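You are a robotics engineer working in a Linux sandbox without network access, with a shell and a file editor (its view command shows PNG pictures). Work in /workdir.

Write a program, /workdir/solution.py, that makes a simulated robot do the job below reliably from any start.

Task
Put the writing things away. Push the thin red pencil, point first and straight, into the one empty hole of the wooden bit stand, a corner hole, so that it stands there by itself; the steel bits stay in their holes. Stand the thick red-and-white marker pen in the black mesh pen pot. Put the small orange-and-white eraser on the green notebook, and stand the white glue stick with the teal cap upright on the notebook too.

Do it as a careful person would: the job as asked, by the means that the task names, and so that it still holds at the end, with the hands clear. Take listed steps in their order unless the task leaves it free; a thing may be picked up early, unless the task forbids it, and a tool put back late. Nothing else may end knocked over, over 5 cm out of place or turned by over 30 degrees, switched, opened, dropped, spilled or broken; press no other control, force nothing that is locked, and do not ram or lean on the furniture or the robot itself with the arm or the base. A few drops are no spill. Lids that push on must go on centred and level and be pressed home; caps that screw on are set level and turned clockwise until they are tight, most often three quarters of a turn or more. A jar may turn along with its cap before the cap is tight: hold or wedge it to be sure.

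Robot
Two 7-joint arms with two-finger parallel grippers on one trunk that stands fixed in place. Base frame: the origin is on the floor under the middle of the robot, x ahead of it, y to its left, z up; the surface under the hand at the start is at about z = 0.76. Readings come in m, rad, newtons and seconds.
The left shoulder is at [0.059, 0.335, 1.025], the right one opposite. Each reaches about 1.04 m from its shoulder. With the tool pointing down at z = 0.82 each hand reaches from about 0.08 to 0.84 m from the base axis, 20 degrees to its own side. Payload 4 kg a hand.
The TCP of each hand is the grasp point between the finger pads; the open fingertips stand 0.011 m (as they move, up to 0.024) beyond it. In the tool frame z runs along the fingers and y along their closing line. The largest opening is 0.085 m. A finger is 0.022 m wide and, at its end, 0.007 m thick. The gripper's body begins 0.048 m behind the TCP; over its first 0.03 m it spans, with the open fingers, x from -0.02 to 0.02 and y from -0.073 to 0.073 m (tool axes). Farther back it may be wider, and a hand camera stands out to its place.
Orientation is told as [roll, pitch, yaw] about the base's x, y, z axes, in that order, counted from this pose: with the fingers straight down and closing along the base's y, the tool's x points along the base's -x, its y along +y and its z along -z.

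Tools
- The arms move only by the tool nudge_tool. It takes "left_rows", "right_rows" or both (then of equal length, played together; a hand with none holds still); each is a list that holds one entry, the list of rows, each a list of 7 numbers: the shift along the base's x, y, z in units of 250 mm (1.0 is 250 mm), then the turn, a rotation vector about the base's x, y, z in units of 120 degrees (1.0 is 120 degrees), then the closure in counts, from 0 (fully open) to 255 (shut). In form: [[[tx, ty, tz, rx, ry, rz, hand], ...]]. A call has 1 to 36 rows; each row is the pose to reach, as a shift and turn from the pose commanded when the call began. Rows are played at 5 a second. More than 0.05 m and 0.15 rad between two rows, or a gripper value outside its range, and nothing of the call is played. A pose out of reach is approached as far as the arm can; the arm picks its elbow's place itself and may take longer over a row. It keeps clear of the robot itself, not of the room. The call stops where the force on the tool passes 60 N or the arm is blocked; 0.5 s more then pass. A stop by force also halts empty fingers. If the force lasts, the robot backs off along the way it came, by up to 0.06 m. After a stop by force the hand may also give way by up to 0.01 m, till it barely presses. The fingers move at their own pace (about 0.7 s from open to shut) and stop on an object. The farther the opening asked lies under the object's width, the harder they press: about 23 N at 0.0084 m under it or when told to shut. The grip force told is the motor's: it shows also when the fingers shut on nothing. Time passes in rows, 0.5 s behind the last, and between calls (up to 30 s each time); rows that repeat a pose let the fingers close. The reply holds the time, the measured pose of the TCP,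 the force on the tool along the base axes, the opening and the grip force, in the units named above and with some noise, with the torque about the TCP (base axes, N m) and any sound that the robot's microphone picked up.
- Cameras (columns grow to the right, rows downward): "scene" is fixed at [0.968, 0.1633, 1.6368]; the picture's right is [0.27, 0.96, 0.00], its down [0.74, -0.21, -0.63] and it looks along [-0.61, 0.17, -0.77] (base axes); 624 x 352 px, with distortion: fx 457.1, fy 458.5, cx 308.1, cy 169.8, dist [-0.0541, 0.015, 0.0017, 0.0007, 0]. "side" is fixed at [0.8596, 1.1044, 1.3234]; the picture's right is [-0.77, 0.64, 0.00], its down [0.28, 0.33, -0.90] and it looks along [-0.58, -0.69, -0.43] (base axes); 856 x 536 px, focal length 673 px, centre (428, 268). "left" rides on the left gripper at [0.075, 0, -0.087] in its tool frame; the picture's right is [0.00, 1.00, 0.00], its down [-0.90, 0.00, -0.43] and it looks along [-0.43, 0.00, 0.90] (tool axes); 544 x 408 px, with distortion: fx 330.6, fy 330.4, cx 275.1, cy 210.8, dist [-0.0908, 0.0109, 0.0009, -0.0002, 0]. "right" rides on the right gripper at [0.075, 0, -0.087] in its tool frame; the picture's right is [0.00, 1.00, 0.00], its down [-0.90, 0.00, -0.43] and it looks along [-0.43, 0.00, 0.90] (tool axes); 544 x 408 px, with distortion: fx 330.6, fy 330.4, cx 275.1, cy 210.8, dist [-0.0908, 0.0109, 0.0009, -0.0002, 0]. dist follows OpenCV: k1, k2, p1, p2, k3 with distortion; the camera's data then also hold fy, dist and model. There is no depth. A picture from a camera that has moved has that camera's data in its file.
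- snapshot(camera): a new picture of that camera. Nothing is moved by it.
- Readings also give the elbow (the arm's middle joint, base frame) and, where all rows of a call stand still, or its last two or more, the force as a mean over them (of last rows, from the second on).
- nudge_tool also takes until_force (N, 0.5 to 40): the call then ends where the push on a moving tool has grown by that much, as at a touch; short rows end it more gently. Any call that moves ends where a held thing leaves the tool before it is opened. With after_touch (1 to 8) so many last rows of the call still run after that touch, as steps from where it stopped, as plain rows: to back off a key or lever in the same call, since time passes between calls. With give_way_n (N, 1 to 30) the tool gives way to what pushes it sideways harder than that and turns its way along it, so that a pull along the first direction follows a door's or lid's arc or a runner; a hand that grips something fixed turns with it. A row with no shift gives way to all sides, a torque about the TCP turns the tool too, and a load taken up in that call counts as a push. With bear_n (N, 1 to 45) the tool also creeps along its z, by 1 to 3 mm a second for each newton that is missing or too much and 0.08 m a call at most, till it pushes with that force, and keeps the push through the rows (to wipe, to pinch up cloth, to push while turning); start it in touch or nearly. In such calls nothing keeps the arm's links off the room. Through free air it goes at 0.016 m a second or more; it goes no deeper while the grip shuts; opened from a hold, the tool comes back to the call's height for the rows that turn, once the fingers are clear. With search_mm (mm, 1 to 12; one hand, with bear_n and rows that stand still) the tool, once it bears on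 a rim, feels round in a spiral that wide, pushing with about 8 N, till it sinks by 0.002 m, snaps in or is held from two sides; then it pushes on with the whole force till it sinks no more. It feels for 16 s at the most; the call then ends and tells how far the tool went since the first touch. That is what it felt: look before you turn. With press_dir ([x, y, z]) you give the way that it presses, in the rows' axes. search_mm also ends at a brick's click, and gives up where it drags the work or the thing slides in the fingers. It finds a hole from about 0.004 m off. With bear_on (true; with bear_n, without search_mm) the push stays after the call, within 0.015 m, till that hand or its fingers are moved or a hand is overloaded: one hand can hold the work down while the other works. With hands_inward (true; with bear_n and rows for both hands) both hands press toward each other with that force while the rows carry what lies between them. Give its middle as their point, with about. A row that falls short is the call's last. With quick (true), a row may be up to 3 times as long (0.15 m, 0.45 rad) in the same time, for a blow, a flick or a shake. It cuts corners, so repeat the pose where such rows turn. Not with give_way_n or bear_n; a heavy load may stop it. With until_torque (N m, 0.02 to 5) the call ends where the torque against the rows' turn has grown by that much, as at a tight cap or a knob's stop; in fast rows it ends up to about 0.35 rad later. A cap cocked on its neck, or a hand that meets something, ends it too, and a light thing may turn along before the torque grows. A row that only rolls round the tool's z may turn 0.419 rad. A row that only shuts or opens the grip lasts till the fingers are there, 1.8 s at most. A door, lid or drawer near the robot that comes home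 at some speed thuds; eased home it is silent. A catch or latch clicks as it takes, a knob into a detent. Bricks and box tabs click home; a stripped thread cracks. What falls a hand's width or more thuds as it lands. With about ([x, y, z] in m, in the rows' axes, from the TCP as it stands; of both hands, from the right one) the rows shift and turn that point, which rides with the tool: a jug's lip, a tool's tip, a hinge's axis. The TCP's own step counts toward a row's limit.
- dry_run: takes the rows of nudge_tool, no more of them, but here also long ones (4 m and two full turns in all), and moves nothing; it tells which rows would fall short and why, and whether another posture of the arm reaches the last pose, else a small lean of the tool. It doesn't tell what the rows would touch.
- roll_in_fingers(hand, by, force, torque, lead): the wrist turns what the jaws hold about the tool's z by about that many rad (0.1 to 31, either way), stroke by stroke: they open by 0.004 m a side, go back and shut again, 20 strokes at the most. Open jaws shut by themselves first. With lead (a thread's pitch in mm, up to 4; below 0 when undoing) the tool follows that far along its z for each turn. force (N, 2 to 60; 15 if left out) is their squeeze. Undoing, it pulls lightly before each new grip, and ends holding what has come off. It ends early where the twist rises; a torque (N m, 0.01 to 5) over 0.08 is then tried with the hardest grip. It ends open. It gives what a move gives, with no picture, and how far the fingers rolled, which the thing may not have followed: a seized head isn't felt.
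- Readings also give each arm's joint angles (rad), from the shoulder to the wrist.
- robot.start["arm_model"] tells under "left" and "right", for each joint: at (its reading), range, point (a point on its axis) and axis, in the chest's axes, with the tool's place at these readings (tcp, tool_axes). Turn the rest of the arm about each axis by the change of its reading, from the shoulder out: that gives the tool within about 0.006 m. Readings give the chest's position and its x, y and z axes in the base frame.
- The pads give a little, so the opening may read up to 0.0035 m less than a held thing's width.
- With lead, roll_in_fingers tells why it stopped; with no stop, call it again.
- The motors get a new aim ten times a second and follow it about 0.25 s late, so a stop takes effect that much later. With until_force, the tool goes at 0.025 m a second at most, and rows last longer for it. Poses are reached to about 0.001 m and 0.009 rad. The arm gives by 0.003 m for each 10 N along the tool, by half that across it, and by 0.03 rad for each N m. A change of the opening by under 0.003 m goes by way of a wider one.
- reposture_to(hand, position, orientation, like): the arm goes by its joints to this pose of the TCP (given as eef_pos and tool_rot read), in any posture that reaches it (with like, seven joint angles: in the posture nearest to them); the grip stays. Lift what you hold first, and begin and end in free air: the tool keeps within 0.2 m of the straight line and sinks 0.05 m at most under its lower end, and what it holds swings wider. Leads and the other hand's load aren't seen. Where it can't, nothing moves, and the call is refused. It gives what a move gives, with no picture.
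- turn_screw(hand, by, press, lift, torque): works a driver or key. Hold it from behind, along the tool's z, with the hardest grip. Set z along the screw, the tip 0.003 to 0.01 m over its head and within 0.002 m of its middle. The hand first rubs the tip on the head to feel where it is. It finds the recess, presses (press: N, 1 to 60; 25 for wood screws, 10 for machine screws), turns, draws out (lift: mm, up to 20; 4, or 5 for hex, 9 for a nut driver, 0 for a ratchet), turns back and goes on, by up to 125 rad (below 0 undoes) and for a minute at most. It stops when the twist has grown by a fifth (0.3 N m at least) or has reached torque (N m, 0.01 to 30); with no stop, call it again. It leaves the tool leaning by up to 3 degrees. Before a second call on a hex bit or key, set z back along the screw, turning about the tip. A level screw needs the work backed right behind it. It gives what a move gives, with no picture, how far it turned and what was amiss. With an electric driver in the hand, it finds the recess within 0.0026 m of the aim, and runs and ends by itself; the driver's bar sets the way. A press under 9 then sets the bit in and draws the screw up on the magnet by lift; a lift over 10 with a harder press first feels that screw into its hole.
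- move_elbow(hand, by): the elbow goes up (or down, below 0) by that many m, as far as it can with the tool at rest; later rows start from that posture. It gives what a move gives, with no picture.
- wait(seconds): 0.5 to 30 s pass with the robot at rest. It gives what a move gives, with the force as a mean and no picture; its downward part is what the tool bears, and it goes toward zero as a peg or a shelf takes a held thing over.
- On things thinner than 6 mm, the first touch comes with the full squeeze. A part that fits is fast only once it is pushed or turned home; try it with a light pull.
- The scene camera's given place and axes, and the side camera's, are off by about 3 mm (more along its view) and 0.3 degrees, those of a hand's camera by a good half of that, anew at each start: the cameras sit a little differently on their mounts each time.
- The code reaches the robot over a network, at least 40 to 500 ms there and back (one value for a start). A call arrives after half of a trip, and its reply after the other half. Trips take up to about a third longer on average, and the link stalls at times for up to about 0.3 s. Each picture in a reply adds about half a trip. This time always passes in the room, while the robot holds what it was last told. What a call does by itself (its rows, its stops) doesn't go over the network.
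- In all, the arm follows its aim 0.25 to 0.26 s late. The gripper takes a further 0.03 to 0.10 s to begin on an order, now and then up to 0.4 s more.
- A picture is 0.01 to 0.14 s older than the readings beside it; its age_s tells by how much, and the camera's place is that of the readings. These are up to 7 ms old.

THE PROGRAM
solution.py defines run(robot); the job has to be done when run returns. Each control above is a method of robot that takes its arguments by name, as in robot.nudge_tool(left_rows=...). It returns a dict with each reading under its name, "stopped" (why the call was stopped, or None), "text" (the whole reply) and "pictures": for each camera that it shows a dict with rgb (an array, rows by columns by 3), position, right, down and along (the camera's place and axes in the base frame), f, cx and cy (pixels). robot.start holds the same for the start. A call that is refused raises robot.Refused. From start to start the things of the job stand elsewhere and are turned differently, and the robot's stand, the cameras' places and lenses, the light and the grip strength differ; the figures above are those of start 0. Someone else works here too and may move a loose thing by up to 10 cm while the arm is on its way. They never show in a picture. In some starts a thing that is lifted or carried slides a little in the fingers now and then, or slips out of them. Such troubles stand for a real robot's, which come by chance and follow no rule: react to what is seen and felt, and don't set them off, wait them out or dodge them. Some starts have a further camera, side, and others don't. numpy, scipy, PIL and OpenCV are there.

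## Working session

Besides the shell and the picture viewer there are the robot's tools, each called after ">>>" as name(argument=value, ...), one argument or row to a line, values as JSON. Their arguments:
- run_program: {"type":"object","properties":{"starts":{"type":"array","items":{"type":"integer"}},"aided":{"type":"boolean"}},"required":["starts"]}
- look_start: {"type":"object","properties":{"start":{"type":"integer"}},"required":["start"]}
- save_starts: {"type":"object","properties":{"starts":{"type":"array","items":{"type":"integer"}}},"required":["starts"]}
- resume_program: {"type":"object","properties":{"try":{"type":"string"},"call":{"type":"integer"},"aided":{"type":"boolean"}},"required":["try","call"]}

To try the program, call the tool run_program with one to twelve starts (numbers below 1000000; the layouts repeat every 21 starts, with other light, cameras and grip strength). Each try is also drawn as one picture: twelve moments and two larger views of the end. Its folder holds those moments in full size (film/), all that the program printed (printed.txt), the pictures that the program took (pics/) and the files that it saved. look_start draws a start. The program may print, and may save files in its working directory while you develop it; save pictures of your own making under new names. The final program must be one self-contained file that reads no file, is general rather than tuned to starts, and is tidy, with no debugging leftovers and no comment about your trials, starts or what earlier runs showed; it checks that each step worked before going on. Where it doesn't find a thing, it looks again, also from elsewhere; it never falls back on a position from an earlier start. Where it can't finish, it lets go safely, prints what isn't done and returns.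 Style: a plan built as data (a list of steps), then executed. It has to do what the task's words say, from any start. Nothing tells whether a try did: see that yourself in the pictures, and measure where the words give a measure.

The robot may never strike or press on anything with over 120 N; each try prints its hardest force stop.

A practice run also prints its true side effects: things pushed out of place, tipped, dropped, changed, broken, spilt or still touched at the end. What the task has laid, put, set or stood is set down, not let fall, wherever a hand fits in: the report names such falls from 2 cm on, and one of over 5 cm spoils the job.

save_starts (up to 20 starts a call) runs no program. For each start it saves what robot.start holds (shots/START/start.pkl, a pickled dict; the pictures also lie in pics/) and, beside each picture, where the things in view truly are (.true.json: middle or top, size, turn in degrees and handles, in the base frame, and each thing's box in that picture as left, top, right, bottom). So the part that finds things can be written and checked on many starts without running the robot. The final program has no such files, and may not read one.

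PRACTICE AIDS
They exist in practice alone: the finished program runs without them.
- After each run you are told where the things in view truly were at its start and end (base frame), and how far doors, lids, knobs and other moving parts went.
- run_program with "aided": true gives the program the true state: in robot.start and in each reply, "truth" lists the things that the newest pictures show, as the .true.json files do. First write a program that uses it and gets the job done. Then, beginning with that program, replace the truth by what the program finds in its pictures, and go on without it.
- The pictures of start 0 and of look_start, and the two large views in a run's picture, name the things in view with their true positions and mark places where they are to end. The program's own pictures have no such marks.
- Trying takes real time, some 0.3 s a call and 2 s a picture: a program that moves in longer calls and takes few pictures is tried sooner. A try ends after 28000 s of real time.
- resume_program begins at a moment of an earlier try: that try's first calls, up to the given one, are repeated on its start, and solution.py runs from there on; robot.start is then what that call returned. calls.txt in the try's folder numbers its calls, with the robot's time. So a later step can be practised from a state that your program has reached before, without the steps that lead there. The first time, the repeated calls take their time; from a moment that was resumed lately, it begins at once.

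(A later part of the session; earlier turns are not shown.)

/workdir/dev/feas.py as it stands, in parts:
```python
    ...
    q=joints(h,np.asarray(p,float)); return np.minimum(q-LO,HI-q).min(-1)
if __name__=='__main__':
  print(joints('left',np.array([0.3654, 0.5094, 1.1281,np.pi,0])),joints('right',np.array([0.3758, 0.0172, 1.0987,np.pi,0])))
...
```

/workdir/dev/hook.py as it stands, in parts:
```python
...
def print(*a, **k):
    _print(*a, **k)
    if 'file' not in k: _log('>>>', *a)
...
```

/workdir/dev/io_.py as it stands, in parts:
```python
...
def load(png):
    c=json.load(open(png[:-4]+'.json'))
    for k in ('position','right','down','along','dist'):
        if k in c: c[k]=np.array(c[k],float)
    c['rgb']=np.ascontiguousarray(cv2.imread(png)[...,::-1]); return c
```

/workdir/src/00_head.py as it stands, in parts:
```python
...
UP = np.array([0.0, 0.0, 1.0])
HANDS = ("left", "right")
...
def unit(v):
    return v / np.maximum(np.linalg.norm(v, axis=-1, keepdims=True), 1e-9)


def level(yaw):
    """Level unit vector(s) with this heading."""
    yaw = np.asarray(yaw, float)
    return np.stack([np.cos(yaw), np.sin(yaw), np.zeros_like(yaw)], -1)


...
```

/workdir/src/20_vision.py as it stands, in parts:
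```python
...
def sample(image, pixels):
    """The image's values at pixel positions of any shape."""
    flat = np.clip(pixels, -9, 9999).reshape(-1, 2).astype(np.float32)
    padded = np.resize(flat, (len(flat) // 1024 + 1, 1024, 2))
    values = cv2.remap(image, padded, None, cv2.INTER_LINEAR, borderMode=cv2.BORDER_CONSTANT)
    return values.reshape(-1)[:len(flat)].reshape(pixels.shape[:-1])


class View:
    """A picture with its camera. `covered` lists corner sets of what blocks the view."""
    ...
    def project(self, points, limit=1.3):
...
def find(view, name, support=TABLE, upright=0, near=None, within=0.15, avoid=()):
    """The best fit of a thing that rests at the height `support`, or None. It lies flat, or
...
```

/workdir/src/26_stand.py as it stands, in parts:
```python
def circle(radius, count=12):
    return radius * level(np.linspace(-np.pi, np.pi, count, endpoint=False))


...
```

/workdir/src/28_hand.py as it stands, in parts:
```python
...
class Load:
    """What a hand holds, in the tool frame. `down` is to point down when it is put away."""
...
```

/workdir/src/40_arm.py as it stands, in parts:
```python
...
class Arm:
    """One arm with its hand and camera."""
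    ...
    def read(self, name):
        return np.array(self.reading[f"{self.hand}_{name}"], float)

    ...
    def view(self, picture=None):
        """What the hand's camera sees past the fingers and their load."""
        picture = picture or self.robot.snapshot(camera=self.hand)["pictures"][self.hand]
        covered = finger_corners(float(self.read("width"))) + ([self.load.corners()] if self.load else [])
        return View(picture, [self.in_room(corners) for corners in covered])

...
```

>>> run_program(
  starts=[0,1,3,14],
  aided=true,
)

```text
start 0: the program ran to its end; ended at 261 s after 330 calls; force stops 0; side effects: eraser is still touched; picture: runs/015_start0/film.png
truly, at the start (base frame, m): pencil middle [0.32, 0.35, 0.764], turned -90.0 degrees; stand hole for the size eight star bit top [0.407, 0.428, 0.77], turned -90.0 degrees; marker pen middle [0.32, 0.55, 0.769], turned -90.0 degrees; pen pot middle [0.39, 0.243, 0.809], turned 107.0 degrees; eraser middle [0.33, 0.765, 0.766], turned -62.0 degrees; notebook middle [0.55, 0.592, 0.766], turned 88.0 degrees; glue stick middle [0.436, 0.132, 0.808], turned 0.0 degrees; two millimetre hex bit middle [0.433, 0.428, 0.783], turned 0.0 degrees; size ten star bit middle [0.407, 0.404, 0.783], turned 0.0 degrees; two and a half millimetre hex bit middle [0.433, 0.404, 0.783], turned 0.0 degrees; size fifteen star bit middle [0.407, 0.38, 0.783], turned 0.0 degrees; three millimetre hex bit middle [0.433, 0.38, 0.783], turned 0.0 degrees; size twenty star bit middle [0.407, 0.356, 0.783], turned 0.0 degrees; bit stand middle [0.42, 0.38, 0.769], turned -90.0 degrees; four millimetre hex bit middle [0.433, 0.356, 0.783], turned 0.0 degrees; small cross bit middle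 [0.407, 0.332, 0.783], turned 0.0 degrees
truly, at the end (base frame, m): pencil middle [0.378, 0.536, 0.764], turned -71.0 degrees; stand hole for the size eight star bit top [0.407, 0.428, 0.77], turned -90.0 degrees; marker pen middle [0.39, 0.245, 0.831], turned -110.0 degrees; pen pot middle [0.39, 0.243, 0.809], turned 107.0 degrees; eraser middle [0.496, 0.597, 0.889], turned -45.0 degrees; notebook middle [0.55, 0.592, 0.766], turned 88.0 degrees; glue stick middle [0.436, 0.132, 0.808], turned 0.0 degrees; two millimetre hex bit middle [0.433, 0.428, 0.783], turned 0.0 degrees; cross screwdriver middle [0.604, 0.415, 0.771], turned 3.0 degrees; two and a half millimetre hex bit middle [0.433, 0.404, 0.783], turned 0.0 degrees; size ten star bit middle [0.407, 0.404, 0.783], turned 0.0 degrees; three millimetre hex bit middle [0.433, 0.38, 0.783], turned 0.0 degrees; size fifteen star bit middle [0.407, 0.38, 0.783], turned 0.0 degrees; bit stand middle [0.42, 0.38, 0.769], turned -90.0 degrees; cross bit middle [0.64, 0.776, 0.766], turned -92.0 degrees; flat screwdriver middle [0.609, 0.365, 0.771], turned -2.0 degrees
  the pencil isn't where it belongs
  the pencil doesn't stay where it was seen
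  the pencil doesn't stay where it was seen
  the pencil doesn't stay where it was seen
  the pencil doesn't stay where it was seen
  the pencil doesn't stay where it was seen
NOT DONE: push the pencil into the empty hole of the bit stand
ABORT

start 1: the program ran to its end; ended at 262 s after 265 calls; force stops 0; side effects: none; picture: runs/015_start1/film.png
truly, at the start (base frame, m): pencil middle [0.37, 0.45, 0.764], turned -90.0 degrees; stand hole for the size eight star bit top [0.457, 0.528, 0.77], turned -90.0 degrees; marker pen middle [0.37, 0.65, 0.769], turned -90.0 degrees; pen pot middle [0.453, 0.314, 0.809], turned -82.0 degrees; eraser middle [0.473, 0.959, 0.766], turned 131.0 degrees; notebook middle [0.625, 0.685, 0.766], turned -54.0 degrees; glue stick middle [0.337, 0.176, 0.808], turned 101.0 degrees; small cross bit middle [0.457, 0.432, 0.783], turned 0.0 degrees; size twenty star bit middle [0.457, 0.456, 0.783], turned 0.0 degrees; size fifteen star bit middle [0.457, 0.48, 0.783], turned 0.0 degrees; narrow flat bit middle [0.483, 0.432, 0.783], turned 0.0 degrees; four millimetre hex bit middle [0.483, 0.456, 0.783], turned 0.0 degrees; size ten star bit middle [0.457, 0.504, 0.783], turned 0.0 degrees; three millimetre hex bit middle [0.483, 0.48, 0.783], turned 0.0 degrees; two and a half millimetre hex bit middle [0.483, 0.504, 0.783], turned 0.0 degrees; bit stand middle [0.47, 0.48, 0.769], turned -90.0 degrees
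truly, at the end (base frame, m): pencil middle [0.451, 0.554, 0.852], turned -80.0 degrees; stand hole for the size eight star bit top [0.457, 0.528, 0.77], turned -90.0 degrees; marker pen middle [0.37, 0.65, 0.769], turned -90.0 degrees; pen pot middle [0.453, 0.314, 0.809], turned -82.0 degrees; eraser middle [0.473, 0.959, 0.766], turned 131.0 degrees; notebook middle [0.625, 0.685, 0.766], turned -54.0 degrees; glue stick middle [0.337, 0.176, 0.808], turned 101.0 degrees; small cross bit middle [0.457, 0.432, 0.783], turned 0.0 degrees; narrow flat bit middle [0.483, 0.432, 0.783], turned 0.0 degrees; size twenty star bit middle [0.457, 0.456, 0.783], turned 0.0 degrees; four millimetre hex bit middle [0.483, 0.456, 0.783], turned 0.0 degrees; size fifteen star bit middle [0.457, 0.48, 0.783], turned 0.0 degrees; three millimetre hex bit middle [0.483, 0.48, 0.783], turned 0.0 degrees; bit stand middle [0.47, 0.48, 0.769], turned -90.0 degrees; size ten star bit middle [0.457, 0.504, 0.783], turned 0.0 degrees; two and a half millimetre hex bit middle [0.483, 0.504, 0.783], turned 0.0 degrees
  the pencil slipped out of the fingers
  and the left arm was stopped on its way
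  the pencil doesn't find the hole
  the pencil isn't where it belongs
  the pencil doesn't stay where it was seen
  the pencil doesn't stay where it was seen
ABORT

start 3: the program ran to its end; ended at 262 s after 165 calls; force stops 0; side effects: none; picture: runs/015_start3/film.png
truly, at the start (base frame, m): pencil middle [0.58, -0.014, 0.764], turned -135.0 degrees; stand hole for the size eight star bit top [0.697, -0.021, 0.77], turned -135.0 degrees; marker pen middle [0.721, 0.127, 0.769], turned -135.0 degrees; pen pot middle [0.354, -0.182, 0.809], turned 43.0 degrees; eraser middle [0.873, 0.152, 0.766], turned -66.0 degrees; notebook middle [0.964, -0.115, 0.766], turned -150.0 degrees; glue stick middle [0.535, -0.183, 0.808], turned -143.0 degrees; size twenty star bit middle [0.646, -0.071, 0.783], turned -45.0 degrees; small cross bit middle [0.629, -0.088, 0.783], turned -45.0 degrees; size fifteen star bit middle [0.663, -0.054, 0.783], turned -45.0 degrees; bit stand middle [0.672, -0.064, 0.769], turned -135.0 degrees; four millimetre hex bit middle [0.664, -0.09, 0.783], turned -45.0 degrees; three millimetre hex bit middle [0.681, -0.073, 0.783], turned -45.0 degrees; narrow flat bit middle [0.647, -0.107, 0.783], turned -45.0 degrees; two and a half millimetre hex bit middle [0.698, -0.056, 0.783], turned -45.0 degrees
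truly, at the end (base frame, m): pencil middle [0.715, -0.11, 0.776], turned 100.0 degrees; stand hole for the size eight star bit top [0.696, -0.021, 0.77], turned -135.0 degrees; marker pen middle [0.721, 0.127, 0.769], turned -135.0 degrees; pen pot middle [0.354, -0.182, 0.809], turned 43.0 degrees; eraser middle [0.873, 0.152, 0.766], turned -66.0 degrees; notebook middle [0.964, -0.115, 0.766], turned -150.0 degrees; glue stick middle [0.535, -0.183, 0.808], turned -143.0 degrees; screw test block middle [0.658, -0.304, 0.77], turned -129.0 degrees; left cross screw middle [0.68, -0.276, 0.777], turned -129.0 degrees; tin lid middle [0.792, -0.438, 0.817], turned -135.0 degrees
  the pencil doesn't find the hole
  the pencil isn't where it belongs
  the pencil doesn't stay where it was seen
  the fingers met something beside the pencil
  the pencil doesn't stay where it was seen
  the fingers met something beside the pencil
NOT DONE: push the pencil into the empty hole of the bit stand
ABORT

start 14: the program ran to its end; ended at 263 s after 264 calls; force stops 0; side effects: glue stick is still touched; picture: runs/015_start14/film.png
truly, at the start (base frame, m): pencil middle [0.509, 0.057, 0.764], turned -135.0 degrees; stand hole for the size eight star bit top [0.626, 0.05, 0.77], turned -135.0 degrees; marker pen middle [0.651, 0.198, 0.769], turned -135.0 degrees; pen pot middle [0.335, -0.171, 0.809], turned -73.0 degrees; eraser middle [0.727, 0.27, 0.766], turned 126.0 degrees; notebook middle [0.868, -0.03, 0.766], turned 54.0 degrees; glue stick middle [0.495, 0.089, 0.808], turned 123.0 degrees; small cross bit middle [0.558, -0.018, 0.783], turned -45.0 degrees; narrow flat bit middle [0.576, -0.036, 0.783], turned -45.0 degrees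; size twenty star bit middle [0.575, -0.001, 0.783], turned -45.0 degrees; four millimetre hex bit middle [0.593, -0.019, 0.783], turned -45.0 degrees; size fifteen star bit middle [0.592, 0.016, 0.783], turned -45.0 degrees
truly, at the end (base frame, m): pencil middle [0.689, 0.075, 0.775], turned -162.0 degrees; stand hole for the size eight star bit top [0.626, 0.05, 0.77], turned -135.0 degrees; marker pen middle [0.33, -0.171, 0.831], turned -130.0 degrees; pen pot middle [0.335, -0.171, 0.809], turned -73.0 degrees; eraser middle [0.851, -0.009, 0.779], turned 135.0 degrees; notebook middle [0.868, -0.03, 0.766], turned 54.0 degrees; glue stick middle [0.495, 0.089, 0.809], turned 124.0 degrees; size twenty star bit middle [0.575, -0.001, 0.783], turned -45.0 degrees; size fifteen star bit middle [0.592, 0.016, 0.783], turned -45.0 degrees; small cross bit middle [0.558, -0.018, 0.783], turned -45.0 degrees; bit stand middle [0.601, 0.007, 0.769], turned -135.0 degrees; two and a half millimetre hex bit middle [0.627, 0.015, 0.783], turned -45.0 degrees; cross screwdriver middle [0.756, -0.098, 0.771], turned -42.0 degrees; flat screwdriver middle [0.724, -0.137, 0.771], turned -47.0 degrees; magnetic bit handle middle [0.678, -0.162, 0.771], turned -44.0 degrees; screw test block middle [0.587, -0.233, 0.77], turned -129.0 degrees
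  the pencil isn't where it belongs
  the pencil isn't where it belongs
  no grip on the pencil serves
  no grip on the pencil serves
  no grip on the pencil serves
  no grip on the pencil serves
NOT DONE: push the pencil into the empty hole of the bit stand
  the notebook doesn't stay where it was seen
  the notebook doesn't stay where it was seen
  the notebook doesn't stay where it was seen
  the notebook doesn't stay where it was seen
ABORT
```

```bash
cd /workdir; grep -v "best_route" runs/015_start0/log.txt | sed -n 1,95p | cut -c1-190
```

```text
    see pencil 0.99 [0.319 0.348] err [-1 -2 -0] 0.2
    see marker 0.96 [0.320 0.548] err [-0 -2 0] -0.6
    see eraser 0.93 [0.326 0.766] err [-4 1 0] -2.1
    see notebook 0.99 [0.547 0.593] err [-3 1 0] -1.4
    see stand 0.88 [0.419 0.378] err [-1 -2 0] 1.3
    see pot 0.70 [0.388 0.240] up err [-2 -3 0]
    see glue 0.86 [0.433 0.130] up err [-3 -2 0]
    see pot 0.68 [0.388 0.240] up err [-2 -3 0]
#2 t4.9 nudge r n17 p[0.2794 -0.6009 1.1038] y75 t0 w0.0851 f[0.9 0.7 1.3] q[1.1 1.6 -0.1 1.5 2.3]
#4 t7.8 nudge l n10 p[0.4579 0.3376 0.9086] y135 t11 w0.0852 f[0.4 1.0 0.2] q[0.2 1.7 0.1 1.1 -2.4]
#5 snap left
    see stand 0.84 [0.417 0.352] err [-3 -28 0] -0.6
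    see stand 0.69 [0.416 0.378] err [-4 -2 0] -1.5
    emptiness [0.65 0.38 0.28 0.32] true 0 cpu 0.0
    best_grip left [0.32 0.39 0.79 -1.57 0.79] w0.0076 cost 7.5 cpu 0.0
#7 t12.4 nudge l n17 p[0.4067 0.3881 0.9308] y13 t13 w0.0341 f[-0.8 -0.8 0.0] q[-0.3 2.2 0.1 0.6 -0.2]
#8 t16.3 nudge l n16 p[0.3194 0.4410 0.9002] y-90 t26 w0.0341 f[-1.0 1.3 -0.5] q[-1.0 2.0 0.1 1.0 2.0]
#9 snap left
    see pencil 0.97 [0.323 0.352] err [3 2 -0] 0.6
    best_grip left [0.32 0.39 0.79 -1.56 0.79] w0.0076 cost 8.3 cpu 0.0
#11 t18.6 nudge l n6 p[0.3233 0.3956 0.8036] y-90 t45 w0.0341 f[0.3 0.3 0.1] q[-0.9 2.0 0.2 0.9 2.0]
#12 snap left
    see pencil 0.93 [0.323 0.351] err [3 1 -0] 1.1
    best_grip left [0.32 0.39 0.79 -1.55 0.79] w0.0076 cost 8.1 cpu 0.0
#13 t21.0 nudge l n7 uf p[0.3213 0.3938 0.7841] y-89 t45 w0.0341 f[-0.6 0.6 0.4] q[-0.9 2.1 0.2 0.8 2.0] STOP stopped in row 7 (left hand): the force on the tool changed by as much as was as
#14 t22.4 nudge l n4 p[0.3209 0.3936 0.7865] y-89 t45 w0.0341 f[0.0 0.3 0.8] q[-0.9 2.1 0.2 0.8 2.0]
#15 t23.6 nudge l n1 p[0.3208 0.3936 0.7868] y-89 t45 w0.0073 f[-0.2 -0.4 1.2] q[-0.9 2.1 0.2 0.8 2.0]
#16 snap left
    paint_ends [-79.62 74.22 -2.02 0.12] cpu 0.0
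#17 t25.1 nudge l n4 p[0.3204 0.3951 0.8273] y-89 t45 w0.0073 f[0.1 0.4 -0.5] q[-0.9 2.1 0.1 0.9 2.0]
#19 t29.1 nudge l n15 p[0.3669 0.4352 0.9848] y-9 t-14 w0.0073 f[0.1 -0.6 0.2] q[-0.7 1.8 0.3 1.4 0.1]
#20 t32.5 nudge l n14 p[0.4421 0.4927 0.9349] y75 t-45 w0.0073 f[-1.3 0.3 -0.1] q[-0.3 1.3 -0.3 1.7 -0.7]
#21 snap left
      TRUTH pencil [0.321 0.350 0.764] -> [0.437 0.470 0.891] yaw -91.0->-11.0 tilt 90 z [0.805, 0.977]
    centre_hole 0.92 shift [1.5 4.5] err [-1.1 2.8] cpu 0.0
    emptiness [0.54] true 0 cpu 0.0
    see stand 0.69 [0.418 0.382] err [-2 2 0] -1.5
    paint_ends [-79.38 75.20 -1.39 0.44] cpu 0.0
    WATCH lean [0.15 -0.03] tip [0.4365 0.4703 0.8059] centre [0.4367 0.4703 0.8919] true ([0.437, 0.47, 0.891], -11.0, [0.805, 0.977]) hole [0.407, 0.428, 0.77]
#22 t34.1 nudge l n4 p[0.4100 0.4534 0.9354] y75 t-45 w0.0066 f[0.2 -0.4 0.7] q[-0.3 1.5 -0.3 1.5 -0.7]
#23 t38.9 nudge l n23 uf p[0.4121 0.4526 0.8996] y75 t-45 w0.0066 f[0.7 0.1 0.4] q[-0.3 1.5 -0.3 1.5 -0.6] STOP stopped in row 21 (left hand): the force on the tool changed by as much as was
#24 snap left
      TRUTH pencil [0.437 0.470 0.891] -> [0.407 0.430 0.856] yaw -11.0->-35.0 tilt 90 z [0.77, 0.942]
    paint_ends [-79.39 74.42 -1.12 0.22] cpu 0.0
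    WATCH lean [0.37 -0.09] tip [0.4060 0.4304 0.7714] centre [0.4065 0.4303 0.8574] true ([0.407, 0.43, 0.856], -35.0, [0.77, 0.942]) hole [0.407, 0.428, 0.77]
#25 t40.5 nudge l n4 p[0.4109 0.4540 0.8997] y75 t-45 w0.0066 f[-0.2 -0.3 0.3] q[-0.3 1.5 -0.3 1.5 -0.6]
#26 snap left
    paint_ends [-79.04 73.96 -1.16 -0.04] cpu 0.0
    WATCH lean [-0.08 0.10] tip [0.4057 0.4314 0.7720] centre [0.4056 0.4315 0.8580] true ([0.406, 0.431, 0.856], -46.0, [0.77, 0.942]) hole [0.407, 0.428, 0.77]
    see pencil 1.00 [0.406 0.432] up err [-0 1 2]
#27 t41.6 nudge l n1 p[0.4109 0.4540 0.8996] y75 t-45 w0.0269 f[0.7 -0.4 -0.5] q[-0.3 1.5 -0.3 1.5 -0.6]
#28 t43.2 nudge l n5 p[0.4256 0.5090 0.9858] y75 t-45 w0.0269 f[0.3 0.5 -0.1] q[-0.3 1.2 -0.3 1.8 -0.7]
#29 snap left
      TRUTH pencil [0.406 0.431 0.856] -> [0.381 0.436 0.851] yaw -46.0->-16.0 tilt 87 z [0.769, 0.933]
#31 t47.1 nudge l n14 p[0.3657 0.2762 1.0336] y75 t40 w0.0269 f[-0.5 -0.6 -0.7] q[-0.4 1.9 0.7 1.5 -2.4]
#32 snap left
>>>   the pencil isn't where it belongs
#33 snap scene
#34 snap side
    see pencil 0.80 [0.337 0.354] err [-43 -82 -87] 60.4
    best_grip right [0.31 0.32 0.79 0.77 0.79] w0.0076 cost 13.2 cpu 0.0
#36 t51.7 nudge l n11 p[0.2793 0.6014 1.1030] y45 t0 w0.0269 f[-1.0 0.2 -0.8] q[1.5 1.6 0.4 1.6 -0.4]
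#38 t57.5 nudge r n24 p[0.2981 0.3151 0.9178] y45 t11 w0.0334 f[0.7 -0.5 -1.1] q[-0.1 0.9 0.2 1.2 -0.6]
#39 snap right
    LOST pencil 0.55 shows 0.60 err [-58 63 -87] 139.4
#40 snap scene
#41 snap side
    see pencil 0.79 [0.337 0.355] err [-43 -81 -87] 60.1
    best_grip right [0.31 0.32 0.79 0.77 0.79] w0.0076 cost 13.3 cpu 0.0
#43 t60.1 nudge r n4 p[0.2949 0.3156 0.9170] y44 t12 w0.0334 f[-0.1 0.1 -0.1] q[-0.1 0.9 0.2 1.2 -0.6]
#44 snap right
    LOST pencil 0.55 shows 0.64 err [-58 61 -87] 134.7
#45 snap scene
#46 snap side
    see pencil 0.79 [0.337 0.354] err [-43 -82 -87] 60.1
    best_grip right [0.31 0.32 0.79 0.77 0.79] w0.0076 cost 13.3 cpu 0.0
#48 t62.6 nudge r n4 p[0.2974 0.3158 0.9174] y44 t12 w0.0334 f[0.1 0.6 0.1] q[-0.1 0.9 0.2 1.2 -0.6]
#49 snap right
    LOST pencil 0.55 shows 0.64 err [-57 63 -87] 134.5
#50 snap scene
#51 snap side
    see pencil 0.78 [0.337 0.354] err [-43 -82 -87] 60.4
    best_grip right [0.31 0.32 0.79 0.77 0.79] w0.0076 cost 13.2 cpu 0.0
#53 t65.2 nudge r n4 p[0.2974 0.3159 0.9175] y44 t11 w0.0334 f[0.1 0.2 0.7] q[-0.1 0.9 0.2 1.2 -0.6]
#54 snap right
    LOST pencil 0.55 shows 0.57 err [-63 56 -87] -156.1
#55 snap scene
#56 snap side
    see pencil 0.79 [0.336 0.354] err [-44 -82 -87] 60.4
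    best_grip right [0.31 0.32 0.79 0.77 0.79] w0.0076 cost 13.3 cpu 0.0
#58 t67.7 nudge r n4 p[0.2965 0.3143 0.9185] y45 t11 w0.0334 f[0.4 0.3 -0.3] q[-0.1 0.9 0.2 1.2 -0.6]
#59 snap right
    LOST pencil 0.55 shows 0.64 err [-59 59 -87] 135.1
#60 snap scene
#61 snap side
```

```bash
cd /workdir; cat > dev/lv.py <<'EOF'
import sys,os,pickle; import numpy as np, cv2
exec(''.join(open(f'/workdir/src/{f}').read() for f in sorted(os.listdir('/workdir/src'))))
def lv(run,n):
    d=pickle.load(open(f'/workdir/runs/{run}/v{n:03d}.pkl','rb')); d['picture']['rgb']=cv2.imdecode(d['picture']['rgb'],1); return d
def mk(d):
    """View and fake arm"""
    if d['camera'] not in HANDS or not d['reading']: return View(d['picture']),None
    a=Arm.__new__(Arm); a.hand=d['camera']; a.reading=d['reading']; a.load=Load(**d['load']) if d['load'] else None
    return a.view(d['picture']),a
def sheet(items,out,cols=3,scale=1.0):
    ims=[]
    for it in items:
        if isinstance(it,tuple):
            im=lv(*it)['picture']['rgb'].copy(); im=cv2.resize(im,(544,408)); cv2.putText(im,f'{it[0][4:]} {it[1]}',(5,15),0,0.5,(255,255,0),1)
        else: im=it
        ims.append(cv2.resize(im,None,fx=scale,fy=scale,interpolation=cv2.INTER_AREA))
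    while len(ims)%cols: ims.append(np.zeros_like(ims[0]))
    cv2.imwrite(out,np.vstack([np.hstack(ims[i:i+cols]) for i in range(0,len(ims),cols)])[...,::-1])
if __name__=='__main__':
    items=[]; run=None
    for a in sys.argv[1:]:
        if '_' in a: run=a
        else: items.append((run,int(a)))
    sheet(items,'/workdir/view/s.png',cols=3 if len(items)>4 else 2,scale=1.0 if len(items)<=6 else 0.8)
EOF
python3 dev/lv.py 015_start0 16 21 26 29; for s in 1 3 14; do echo == $s; grep -E "WATCH|paint_ends|centre_hole|TRUTH pencil|>>>" runs/015_start$s/log.txt | head -32 | cut -c1-170; done
```

```text
== 1
    paint_ends [-62.66 74.59 -0.98 0.82] cpu 0.0
>>>   the pencil slipped out of the fingers
>>>   and the left arm was stopped on its way
      TRUTH pencil [0.370 0.450 0.764] -> [0.369 0.453 0.764] yaw -90.0->-90.0 tilt 36 z [0.758, 0.769]
      TRUTH pencil [0.369 0.453 0.764] -> [0.340 0.504 0.764] yaw -90.0->-90.0 tilt 36 z [0.758, 0.769]
    paint_ends [-63.76 73.45 -0.73 -2.30] cpu 0.0
      TRUTH pencil [0.340 0.504 0.764] -> [0.459 0.580 0.894] yaw -89.0->-77.0 tilt 92 z [0.807, 0.98]
    centre_hole 0.92 shift [0.3 3.9] err [-2.1 3.9] cpu 0.0
    paint_ends [-63.26 69.79 -1.34 -1.56] cpu 0.0
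    WATCH lean [-1.46 2.60] tip [0.4594 0.5750 0.8066] centre [0.4572 0.5789 0.8925] true ([0.459, 0.58, 0.894], -77.0, [0.807, 0.98]) hole [0.457, 0.528, 0.77]
      TRUTH pencil [0.459 0.580 0.894] -> [0.456 0.533 0.865] yaw -77.0->140.0 tilt 90 z [0.779, 0.951]
    paint_ends [-63.25 69.74 -1.33 -1.57] cpu 0.0
    WATCH lean [-0.55 -0.14] tip [0.4552 0.5325 0.7779] centre [0.4543 0.5323 0.8639] true ([0.456, 0.533, 0.865], 140.0, [0.779, 0.951]) hole [0.457, 0.528, 0.77]
    paint_ends [-63.26 70.13 -1.36 -1.61] cpu 0.0
    WATCH lean [-0.82 0.04] tip [0.4560 0.5303 0.7778] centre [0.4548 0.5303 0.8638] true ([0.457, 0.531, 0.865], -33.0, [0.779, 0.951]) hole [0.457, 0.528, 0.77]
    paint_ends [-63.09 70.74 -1.52 -1.34] cpu 0.0
    WATCH lean [-0.61 -0.63] tip [0.4550 0.5315 0.7777] centre [0.4541 0.5305 0.8637] true ([0.456, 0.531, 0.865], 101.0, [0.779, 0.951]) hole [0.457, 0.528, 0.77]
    paint_ends [-63.13 70.51 -1.40 -2.00] cpu 0.0
    WATCH lean [-0.63 -0.08] tip [0.4548 0.5300 0.7777] centre [0.4539 0.5299 0.8637] true ([0.456, 0.53, 0.865], 139.0, [0.779, 0.951]) hole [0.457, 0.528, 0.77]
    paint_ends [-63.13 71.57 -1.33 -1.55] cpu 0.0
    WATCH lean [-0.52 -0.77] tip [0.4564 0.5315 0.7780] centre [0.4556 0.5303 0.8640] true ([0.458, 0.531, 0.865], 119.0, [0.779, 0.951]) hole [0.457, 0.528, 0.77]
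>>>   the pencil doesn't find the hole
      TRUTH pencil [0.458 0.531 0.865] -> [0.340 0.503 0.764] yaw 119.0->-90.0 tilt 0 z [0.76, 0.768]
    paint_ends [-64.16 72.85 -0.89 -0.50] cpu 0.0
      TRUTH pencil [0.340 0.503 0.764] -> [0.462 0.579 0.895] yaw -90.0->22.0 tilt 90 z [0.809, 0.981]
    centre_hole 0.91 shift [-3.3 6.0] err [-2.7 4.1] cpu 0.0
    paint_ends [-63.99 72.97 -1.66 -0.37] cpu 0.0
    WATCH lean [-0.34 -0.17] tip [0.4615 0.5792 0.8082] centre [0.4610 0.5790 0.8942] true ([0.462, 0.579, 0.895], 22.0, [0.809, 0.981]) hole [0.457, 0.528, 0.77]
      TRUTH pencil [0.462 0.579 0.895] -> [0.455 0.533 0.865] yaw 22.0->-6.0 tilt 90 z [0.779, 0.951]
    paint_ends [-63.63 73.64 -1.60 -0.90] cpu 0.0
    WATCH lean [-0.45 0.09] tip [0.4544 0.5326 0.7782] centre [0.4537 0.5327 0.8642] true ([0.455, 0.533, 0.865], -6.0, [0.779, 0.951]) hole [0.457, 0.528, 0.77]
    paint_ends [-64.07 73.54 -1.61 -0.96] cpu 0.0
== 3
      TRUTH pencil [0.580 -0.014 0.764] -> [0.582 -0.016 0.764] yaw -135.0->-137.0 tilt 19 z [0.759, 0.769]
    paint_ends [-80.26 72.80 -2.84 2.45] cpu 0.0
      TRUTH pencil [0.582 -0.016 0.764] -> [0.647 0.000 0.894] yaw -137.0->101.0 tilt 89 z [0.808, 0.98]
    centre_hole 0.94 shift [-3.3 -1.5] err [-3.7 -1.0] cpu 0.0
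    paint_ends [-80.61 72.11 -2.40 1.54] cpu 0.0
    WATCH lean [0.39 0.39] tip [0.6458 0.0002 0.8087] centre [0.6464 0.0008 0.8947] true ([0.647, 0.0, 0.894], 101.0, [0.808, 0.98]) hole [0.697, -0.021, 0.77]
      TRUTH pencil [0.647 0.000 0.894] -> [0.693 -0.022 0.865] yaw 101.0->87.0 tilt 89 z [0.779, 0.951]
    paint_ends [-80.65 72.81 -2.08 1.57] cpu 0.0
    WATCH lean [-0.18 0.33] tip [0.6936 -0.0209 0.7792] centre [0.6933 -0.0204 0.8652] true ([0.693, -0.022, 0.865], 87.0, [0.779, 0.951]) hole [0.697, -0.021, 0.77]
    paint_ends [-80.53 72.49 -2.25 1.20] cpu 0.0
    WATCH lean [-0.30 0.89] tip [0.6938 -0.0233 0.7796] centre [0.6933 -0.0220 0.8656] true ([0.693, -0.023, 0.865], 83.0, [0.779, 0.951]) hole [0.697, -0.021, 0.77]
    paint_ends [-80.58 72.72 -2.07 0.74] cpu 0.0
    WATCH lean [0.22 1.01] tip [0.6922 -0.0227 0.7792] centre [0.6925 -0.0211 0.8652] true ([0.693, -0.022, 0.865], 108.0, [0.779, 0.951]) hole [0.697, -0.021, 0.77]
    paint_ends [-80.58 73.15 -1.79 0.87] cpu 0.0
    WATCH lean [-0.30 0.90] tip [0.6944 -0.0216 0.7788] centre [0.6939 -0.0202 0.8648] true ([0.694, -0.022, 0.865], 95.0, [0.779, 0.951]) hole [0.697, -0.021, 0.77]
    paint_ends [-80.73 73.29 -1.92 0.86] cpu 0.0
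    WATCH lean [0.21 1.01] tip [0.6931 -0.0222 0.7787] centre [0.6934 -0.0207 0.8646] true ([0.693, -0.022, 0.865], 124.0, [0.779, 0.951]) hole [0.697, -0.021, 0.77]
>>>   the pencil doesn't find the hole
      TRUTH pencil [0.693 -0.022 0.865] -> [0.693 -0.023 0.932] yaw 124.0->127.0 tilt 89 z [0.846, 1.018]
      TRUTH pencil [0.693 -0.023 0.932] -> [0.685 -0.003 0.856] yaw 127.0->-106.0 tilt 26 z [0.824, 0.888]
      TRUTH pencil [0.685 -0.003 0.856] -> [0.647 -0.004 0.894] yaw -106.0->117.0 tilt 89 z [0.807, 0.98]
    centre_hole 0.93 shift [-3.0 0.0] err [-3.7 -1.2] cpu 0.0
    paint_ends [-81.12 72.50 -1.51 -0.04] cpu 0.0
    WATCH lean [-0.01 1.26] tip [0.6471 -0.0047 0.8076] centre [0.6471 -0.0029 0.8936] true ([0.647, -0.004, 0.894], 117.0, [0.807, 0.98]) hole [0.697, -0.021, 0.77]
      TRUTH pencil [0.647 -0.004 0.894] -> [0.693 -0.022 0.865] yaw 117.0->128.0 tilt 89 z [0.779, 0.951]
    paint_ends [-80.70 73.99 -1.91 -0.07] cpu 0.0
    WATCH lean [-0.13 1.16] tip [0.6933 -0.0228 0.7780] centre [0.6931 -0.0211 0.8640] true ([0.693, -0.022, 0.865], 128.0, [0.779, 0.951]) hole [0.697, -0.021, 0.77]
    paint_ends [-80.39 74.43 -1.88 -0.36] cpu 0.0
    WATCH lean [0.21 1.68] tip [0.6942 -0.0219 0.7777] centre [0.6945 -0.0194 0.8637] true ([0.694, -0.02, 0.865], 157.0, [0.779, 0.951]) hole [0.697, -0.021, 0.77]
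      TRUTH pencil [0.694 -0.020 0.865] -> [0.695 -0.021 0.856] yaw 157.0->99.0 tilt 90 z [0.77, 0.942]
    paint_ends [-80.56 72.38 -1.70 -0.22] cpu 0.0
    WATCH lean [-0.12 1.71] tip [0.6955 -0.0223 0.7705] centre [0.6953 -0.0198 0.8565] true ([0.695, -0.021, 0.856], 99.0, [0.77, 0.942]) hole [0.696, -0.021, 0.77]
== 14
    paint_ends [-84.95 70.22 -2.09 1.25] cpu 0.0
      TRUTH pencil [0.510 0.056 0.764] -> [0.572 0.068 0.893] yaw -135.0->95.0 tilt 90 z [0.807, 0.979]
    centre_hole 0.94 shift [3.6 0.3] err [1.0 -0.4] cpu 0.0
    paint_ends [-84.36 70.85 -2.29 1.69] cpu 0.0
    WATCH lean [0.23 -0.11] tip [0.5720 0.0682 0.8106] centre [0.5724 0.0680 0.8966] true ([0.572, 0.068, 0.893], 95.0, [0.807, 0.979]) hole [0.626, 0.05, 0.77]
      TRUTH pencil [0.572 0.068 0.893] -> [0.627 0.048 0.856] yaw 95.0->110.0 tilt 89 z [0.77, 0.942]
    paint_ends [-62.08 62.46 -2.09 1.66] cpu 0.0
    WATCH lean [0.27 -0.18] tip [0.6267 0.0488 0.7818] centre [0.6271 0.0485 0.8678] true ([0.627, 0.048, 0.856], 110.0, [0.77, 0.942]) hole [0.626, 0.05, 0.77]
    paint_ends [-84.36 59.77 -2.25 1.51] cpu 0.0
    WATCH lean [-6.33 0.11] tip [0.6401 0.0485 0.7734] centre [0.6306 0.0487 0.8588] true ([0.625, 0.049, 0.856], 91.0, [0.77, 0.942]) hole [0.626, 0.05, 0.77]
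      TRUTH pencil [0.625 0.049 0.856] -> [0.633 0.049 0.858] yaw 91.0->171.0 tilt 84 z [0.772, 0.943]
    paint_ends [-84.71 70.16 -2.39 0.90] cpu 0.0
    WATCH lean [6.25 0.13] tip [0.6247 0.0492 0.7758] centre [0.6341 0.0494 0.8613] true ([0.633, 0.049, 0.858], 171.0, [0.772, 0.943]) hole [0.626, 0.05, 0.77]
      TRUTH pencil [0.633 0.049 0.858] -> [0.624 0.049 0.857] yaw 171.0->63.0 tilt 90 z [0.771, 0.943]
    paint_ends [-62.08 69.47 -1.73 0.13] cpu 0.0
    WATCH lean [-10.90 0.25] tip [0.6544 0.0492 0.7529] centre [0.6381 0.0496 0.8373] true ([0.624, 0.049, 0.857], 63.0, [0.771, 0.943]) hole [0.626, 0.05, 0.77]
      TRUTH pencil [0.624 0.049 0.857] -> [0.644 0.048 0.862] yaw 63.0->174.0 tilt 79 z [0.777, 0.947]
    paint_ends [-84.62 71.25 -2.23 0.04] cpu 0.0
    WATCH lean [11.02 0.02] tip [0.6285 0.0481 0.7812] centre [0.6451 0.0481 0.8656] true ([0.644, 0.048, 0.862], 174.0, [0.777, 0.947]) hole [0.626, 0.05, 0.77]
      TRUTH pencil [0.644 0.048 0.862] -> [0.628 0.048 0.863] yaw 174.0->115.0 tilt 89 z [0.777, 0.95]
    paint_ends [-84.66 71.44 -2.23 0.72] cpu 0.0
    WATCH lean [0.53 -0.71] tip [0.6280 0.0489 0.7814] centre [0.6288 0.0478 0.8674] true ([0.628, 0.048, 0.863], 115.0, [0.777, 0.95]) hole [0.626, 0.05, 0.77]
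    paint_ends [-84.71 71.43 -2.16 0.58] cpu 0.0
    WATCH lean [0.04 0.34] tip [0.6279 0.0492 0.7812] centre [0.6279 0.0497 0.8672] true ([0.627, 0.049, 0.863], 106.0, [0.777, 0.949]) hole [0.626, 0.05, 0.77]
      TRUTH pencil [0.627 0.049 0.863] -> [0.611 0.139 0.781] yaw 106.0->-89.0 tilt 129 z [0.776, 0.787]
>>>   the pencil isn't where it belongs
    paint_ends [-49.75 76.95 -2.20 -1.87] cpu 0.0
      TRUTH pencil [0.611 0.139 0.781] -> [0.557 0.048 0.901] yaw -88.0->-159.0 tilt 90 z [0.815, 0.988]
    centre_hole 0.95 shift [0.0 -0.6] err [1.0 -1.0] cpu 0.0
    paint_ends [-49.35 77.23 -1.89 -1.65] cpu 0.0
    WATCH lean [0.01 0.13] tip [0.5739 0.0515 0.8044] centre [0.5740 0.0517 0.8904] true ([0.557, 0.048, 0.901], -159.0, [0.815, 0.988]) hole [0.626, 0.05, 0.77]
      TRUTH pencil [0.557 0.048 0.901] -> [0.611 0.047 0.865] yaw -159.0->-159.0 tilt 90 z [0.779, 0.951]
```

View /workdir/view/s.png

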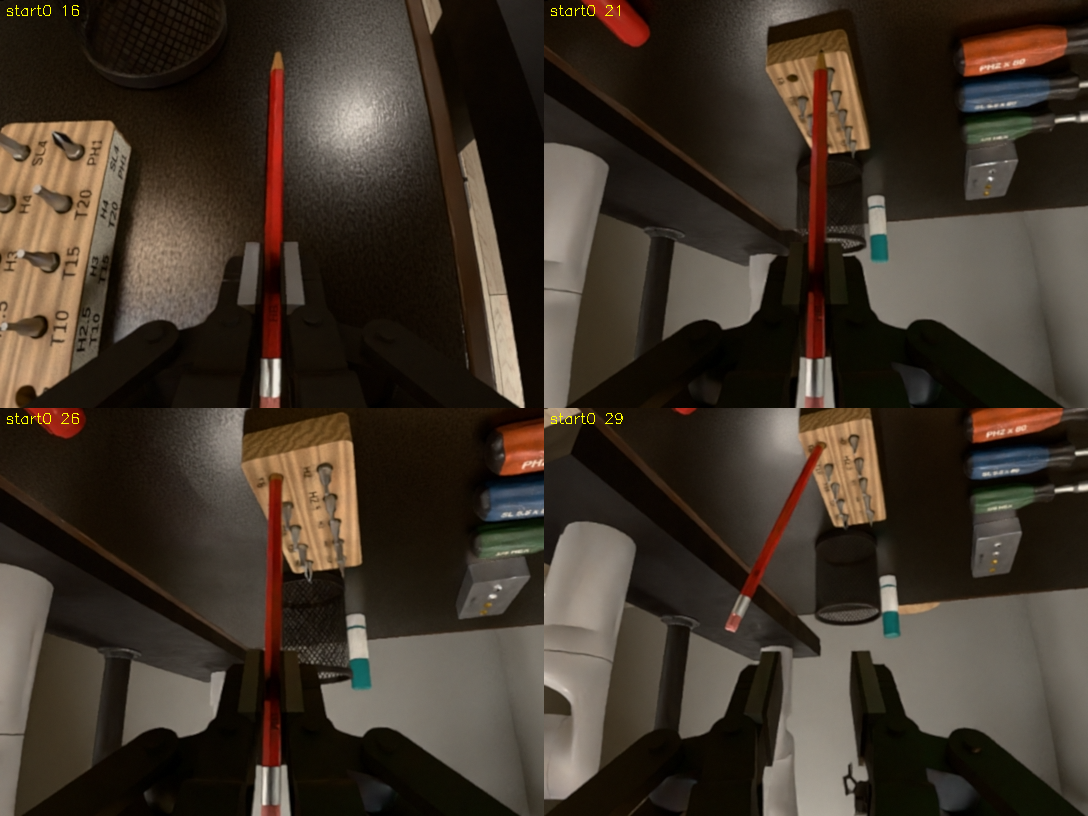

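```bash
cd /workdir; for s in 1 3 14; do grep -B3 "centre_hole" runs/015_start$s/log.txt | grep snap | head -1; done; python3 - <<'EOF'
import sys; sys.path.insert(0,'dev')
from lv import *
import re
ims=[]
for s in (0,1,3,14):
    L=open(f'runs/015_start{s}/log.txt').read().split('centre_hole')[0]
    n=int(re.findall(r'#(\d+) snap',L)[-1]); n0=int(re.findall(r'#(\d+) snap',L.split('emptiness')[0])[-1])
    for k in (n0,n):
        d=lv(f'015_start{s}',k); v,a=mk(d); h=np.array(d['truth']['hole']['top'])+[0,0,0.009]
        if k==n0 and s==0: print(d['truth']['hole'], d['truth']['stand'])
        c=v.project(h); x,y=np.round(c).astype(int); R=28;Z=6
        pad=cv2.copyMakeBorder(v.rgb,R,R,R,R,0)
        im=cv2.resize(pad[y:y+2*R,x:x+2*R],None,fx=Z,fy=Z,interpolation=cv2.INTER_CUBIC)
        for z,col in ((0,(0,255,0)),(-0.009,(0,200,255))):
            for p in v.project(h+z*UP+circle(0.0037,16)): cv2.circle(im,tuple(np.round((p-[x-R,y-R]+0.5)*Z-0.5).astype(int)),1,col,-1)
        ims.append(im)
sheet(ims[0::2]+ims[1::2],'view/s.png',cols=4)
EOF
```

```text
#43 snap left
#21 snap left
#21 snap left
{'name': 'stand hole for the size eight star bit', 'top': [0.407, 0.428, 0.77], 'size': [0.008, 0.008], 'yaw': -90.0} {'name': 'bit stand', 'centre': [0.42, 0.38, 0.769], 'size': [0.128, 0.056, 0.019], 'yaw': -90.0, 'tilt': 0, 'foot_top_z': [0.76, 0.779]}
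```

View /workdir/view/s.png

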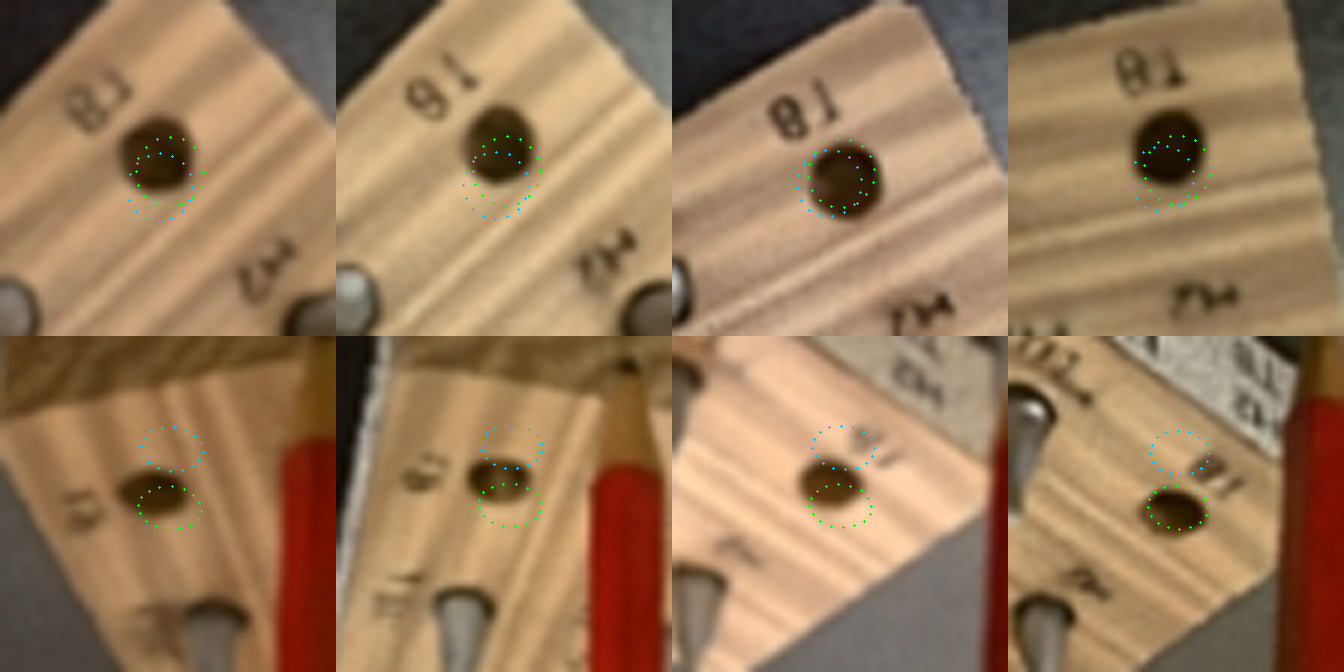

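```bash
cd /workdir; grep -v best_route runs/015_start1/log.txt | sed -n 17,45p | cut -c1-260; grep -v best_route runs/015_start14/log.txt | grep -A22 -m1 "best_grip.*w0.022" | cut -c1-150;  python3 - <<'EOF'
import sys; sys.path.insert(0,'dev')
from lv import *
import re
ims=[]
for s in (0,1,3,14):
    L=open(f'runs/015_start{s}/log.txt').read()
    n=int(re.findall(r'#(\d+) snap',L.split('emptiness',1)[1])[0])
    d=lv(f'015_start{s}',n); v,a=mk(d); t=d['truth']['pencil']; c=np.array(t['centre']); ax=level(np.radians(t['yaw']))
    f=find(v,'pencil',near=c); c=f.centre; ax=f.axis
    al=np.arange(-0.1,0.1,0.00015); sd=np.arange(-0.01,0.01,0.00015)
    px=v.project(c+al[None,:,None]*ax+sd[:,None,None]*np.cross(UP,ax))
    im=np.stack([sample(v.rgb[...,k].astype(np.float32),px) for k in range(3)],-1); im=np.clip(im*1.4,0,255).astype(np.uint8).copy()
    for x in np.arange(-0.1,0.1,0.005): cv2.line(im,(int((x+0.1)/0.00015),0),(int((x+0.1)/0.00015),18 if abs(round(x*1000))%10==0 else 8),(0,255,0))
    ims.append(im); print(s, np.degrees(np.arccos(unit(v.eye-c)@ax)), np.linalg.norm(v.eye-c))
sheet(ims,'view/s.png',cols=1)
EOF
```

```text
#8 t17.6 nudge l n16 p[0.3671 0.5712 0.8711] y-90 t40 w0.0342 f[-0.1 0.3 -0.1] q[-1.4 1.5 0.6 1.6 1.7]
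#9 snap left
    see pencil 0.92 [0.372 0.447] err [2 -3 -0] 0.0
    best_grip left [0.37 0.49 0.79 -1.57 0.79] w0.0076 cost 8.0 cpu 0.0
#11 t19.9 nudge l n5 p[0.3718 0.4908 0.8059] y-90 t45 w0.0342 f[0.0 0.0 0.1] q[-1.4 1.7 0.7 1.3 1.6]
#12 snap left
    see pencil 0.92 [0.370 0.449] err [0 -1 -0] 1.1
    best_grip left [0.37 0.49 0.79 -1.55 0.79] w0.0076 cost 7.4 cpu 0.0
#13 t22.6 nudge l n8 uf p[0.3686 0.4928 0.7841] y-89 t45 w0.0342 f[0.1 0.2 0.2] q[-1.3 1.7 0.7 1.3 1.7] STOP stopped in row 8 (left hand): the force on the tool changed by as much as was asked; the commanded pose now li
#14 t24.1 nudge l n4 p[0.3693 0.4921 0.7864] y-89 t45 w0.0342 f[0.1 -0.1 0.4] q[-1.3 1.7 0.7 1.3 1.7]
#15 t25.3 nudge l n1 p[0.3693 0.4921 0.7864] y-89 t45 w0.0076 f[0.8 -0.7 -0.2] q[-1.3 1.7 0.7 1.3 1.7]
#16 snap left
    paint_ends [-62.66 74.59 -0.98 0.82] cpu 0.0
#17 t27.0 nudge l n4 p[0.3700 0.4935 0.8260] y-89 t45 w0.0002 f[-0.4 0.1 0.5] q[-1.4 1.7 0.6 1.3 1.6]
>>>   the pencil slipped out of the fingers
#18 t27.9 nudge l n4 p[0.3702 0.4928 0.8294] y-89 t45 w0.0002 f[1.1 -0.5 1.4] q[-1.4 1.7 0.6 1.3 1.6] STOP stopped in row 2 (left hand): the held thing left the tool; the commanded pose is now the measured one
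>>>   and the left arm was stopped on its way
#19 snap scene
      TRUTH pencil [0.370 0.450 0.764] -> [0.369 0.453 0.764] yaw -90.0->-90.0 tilt 36 z [0.758, 0.769]
#20 snap side
    see pencil 0.83 [0.369 0.453] err [-0 -0 -0] 0.6
    best_grip left [0.37 0.50 0.79 -1.56 0.79] w0.0076 cost 7.3 cpu 0.0
#22 t30.7 nudge l n5 p[0.3678 0.5768 0.8699] y-89 t40 w0.0342 f[-0.6 0.6 0.0] q[-1.4 1.5 0.6 1.6 1.7]
#23 snap left
    see pencil 0.98 [0.369 0.450] err [-0 -3 -0] -0.4
    best_grip left [0.37 0.49 0.79 -1.58 0.79] w0.0076 cost 7.5 cpu 0.0
#25 t33.3 nudge l n6 p[0.3693 0.4917 0.8053] y-91 t45 w0.0342 f[0.5 -0.2 0.0] q[-1.4 1.7 0.6 1.3 1.7]
#26 snap left
      TRUTH pencil [0.369 0.453 0.764] -> [0.340 0.504 0.764] yaw -90.0->-90.0 tilt 36 z [0.758, 0.769]
    best_grip left [0.72 0.27 0.79 5.32 0.60] w0.022 cost 5.9 cpu 0.3
#100 t134.6 nudge l n21 p[0.6740 0.3427 0.9031] y-56 t26 w0.048 f[-0.4 0.0 -0.4] q[-0.2 1.4 -0.4 0.9 1.4]
#101 snap left
    see eraser 0.92 [0.728 0.271] err [1 1 0] -0.6
    best_grip left [0.72 0.28 0.79 5.33 0.60] w0.022 cost 6.0 cpu 0.3
#103 t137.2 nudge l n6 p[0.7239 0.2739 0.8097] y-55 t34 w0.048 f[-0.6 -0.8 -0.5] q[-0.3 1.4 -0.5 0.6 1.5]
#104 snap left
    see eraser 0.96 [0.728 0.272] err [1 2 0] -0.7
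    best_grip left [0.72 0.28 0.79 5.33 0.60] w0.022 cost 6.0 cpu 0.3
#105 t140.3 nudge l n9 uf p[0.7250 0.2782 0.7838] y-55 t35 w0.048 f[1.3 0.5 1.1] q[-0.3 1.4 -0.5 0.6 1.5] STOP stopped in row 9 (left hand): the force
#106 t141.7 nudge l n4 p[0.7256 0.2783 0.7864] y-55 t35 w0.048 f[-0.2 -0.1 0.3] q[-0.3 1.4 -0.5 0.6 1.5]
#107 t142.8 nudge l n1 p[0.7257 0.2781 0.7866] y-55 t35 w0.0217 f[-0.1 0.4 0.5] q[-0.3 1.4 -0.5 0.6 1.5]
#108 t144.2 nudge l n4 p[0.7250 0.2777 0.8283] y-55 t35 w0.0217 f[0.0 -0.3 -0.8] q[-0.3 1.4 -0.5 0.6 1.5]
#110 t147.5 nudge l n11 p[0.8293 0.0013 0.9078] y-45 t35 w0.0217 f[0.0 0.5 -0.2] q[0.0 0.7 -0.4 0.8 0.7]
#111 snap left
      TRUTH eraser [0.727 0.270 0.766] -> [0.834 -0.004 0.887] yaw 126.0->135.0 tilt 0 z [0.881, 0.893]
    see notebook 0.79 [0.890 -0.037] err [22 -7 0] -1.1
#112 t149.3 nudge l n5 p[0.8462 -0.0011 0.8235] y-45 t34 w0.0217 f[-0.5 -0.2 -1.1] q[0.0 0.7 -0.4 0.8 0.7]
#113 t151.8 nudge l n14 uf p[0.8455 -0.0033 0.7998] y-45 t35 w0.0217 f[-0.3 0.9 0.4] q[0.0 0.7 -0.4 0.7 0.7] STOP stopped in row 10 (left hand): the f
    see eraser 1.00 [0.850 -0.008] err [16 -4 -108] 0.2
#114 t152.8 nudge l n1 p[0.8454 -0.0032 0.7997] y-45 t35 w0.0417 f[0.1 0.2 -0.4] q[0.0 0.7 -0.4 0.7 0.7]
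#115 t154.8 nudge l n6 p[0.8128 0.0295 0.8955] y-45 t35 w0.0417 f[-0.4 -0.2 -0.2] q[-0.0 0.9 -0.4 0.7 0.7]
#116 snap left
0 103.61004811571412 0.2544613758134482
1 118.9706656992087 0.2542612523719672
3 90.47843837643231 0.25411951423315465
14 118.28291175103011 0.2541398288522658
```

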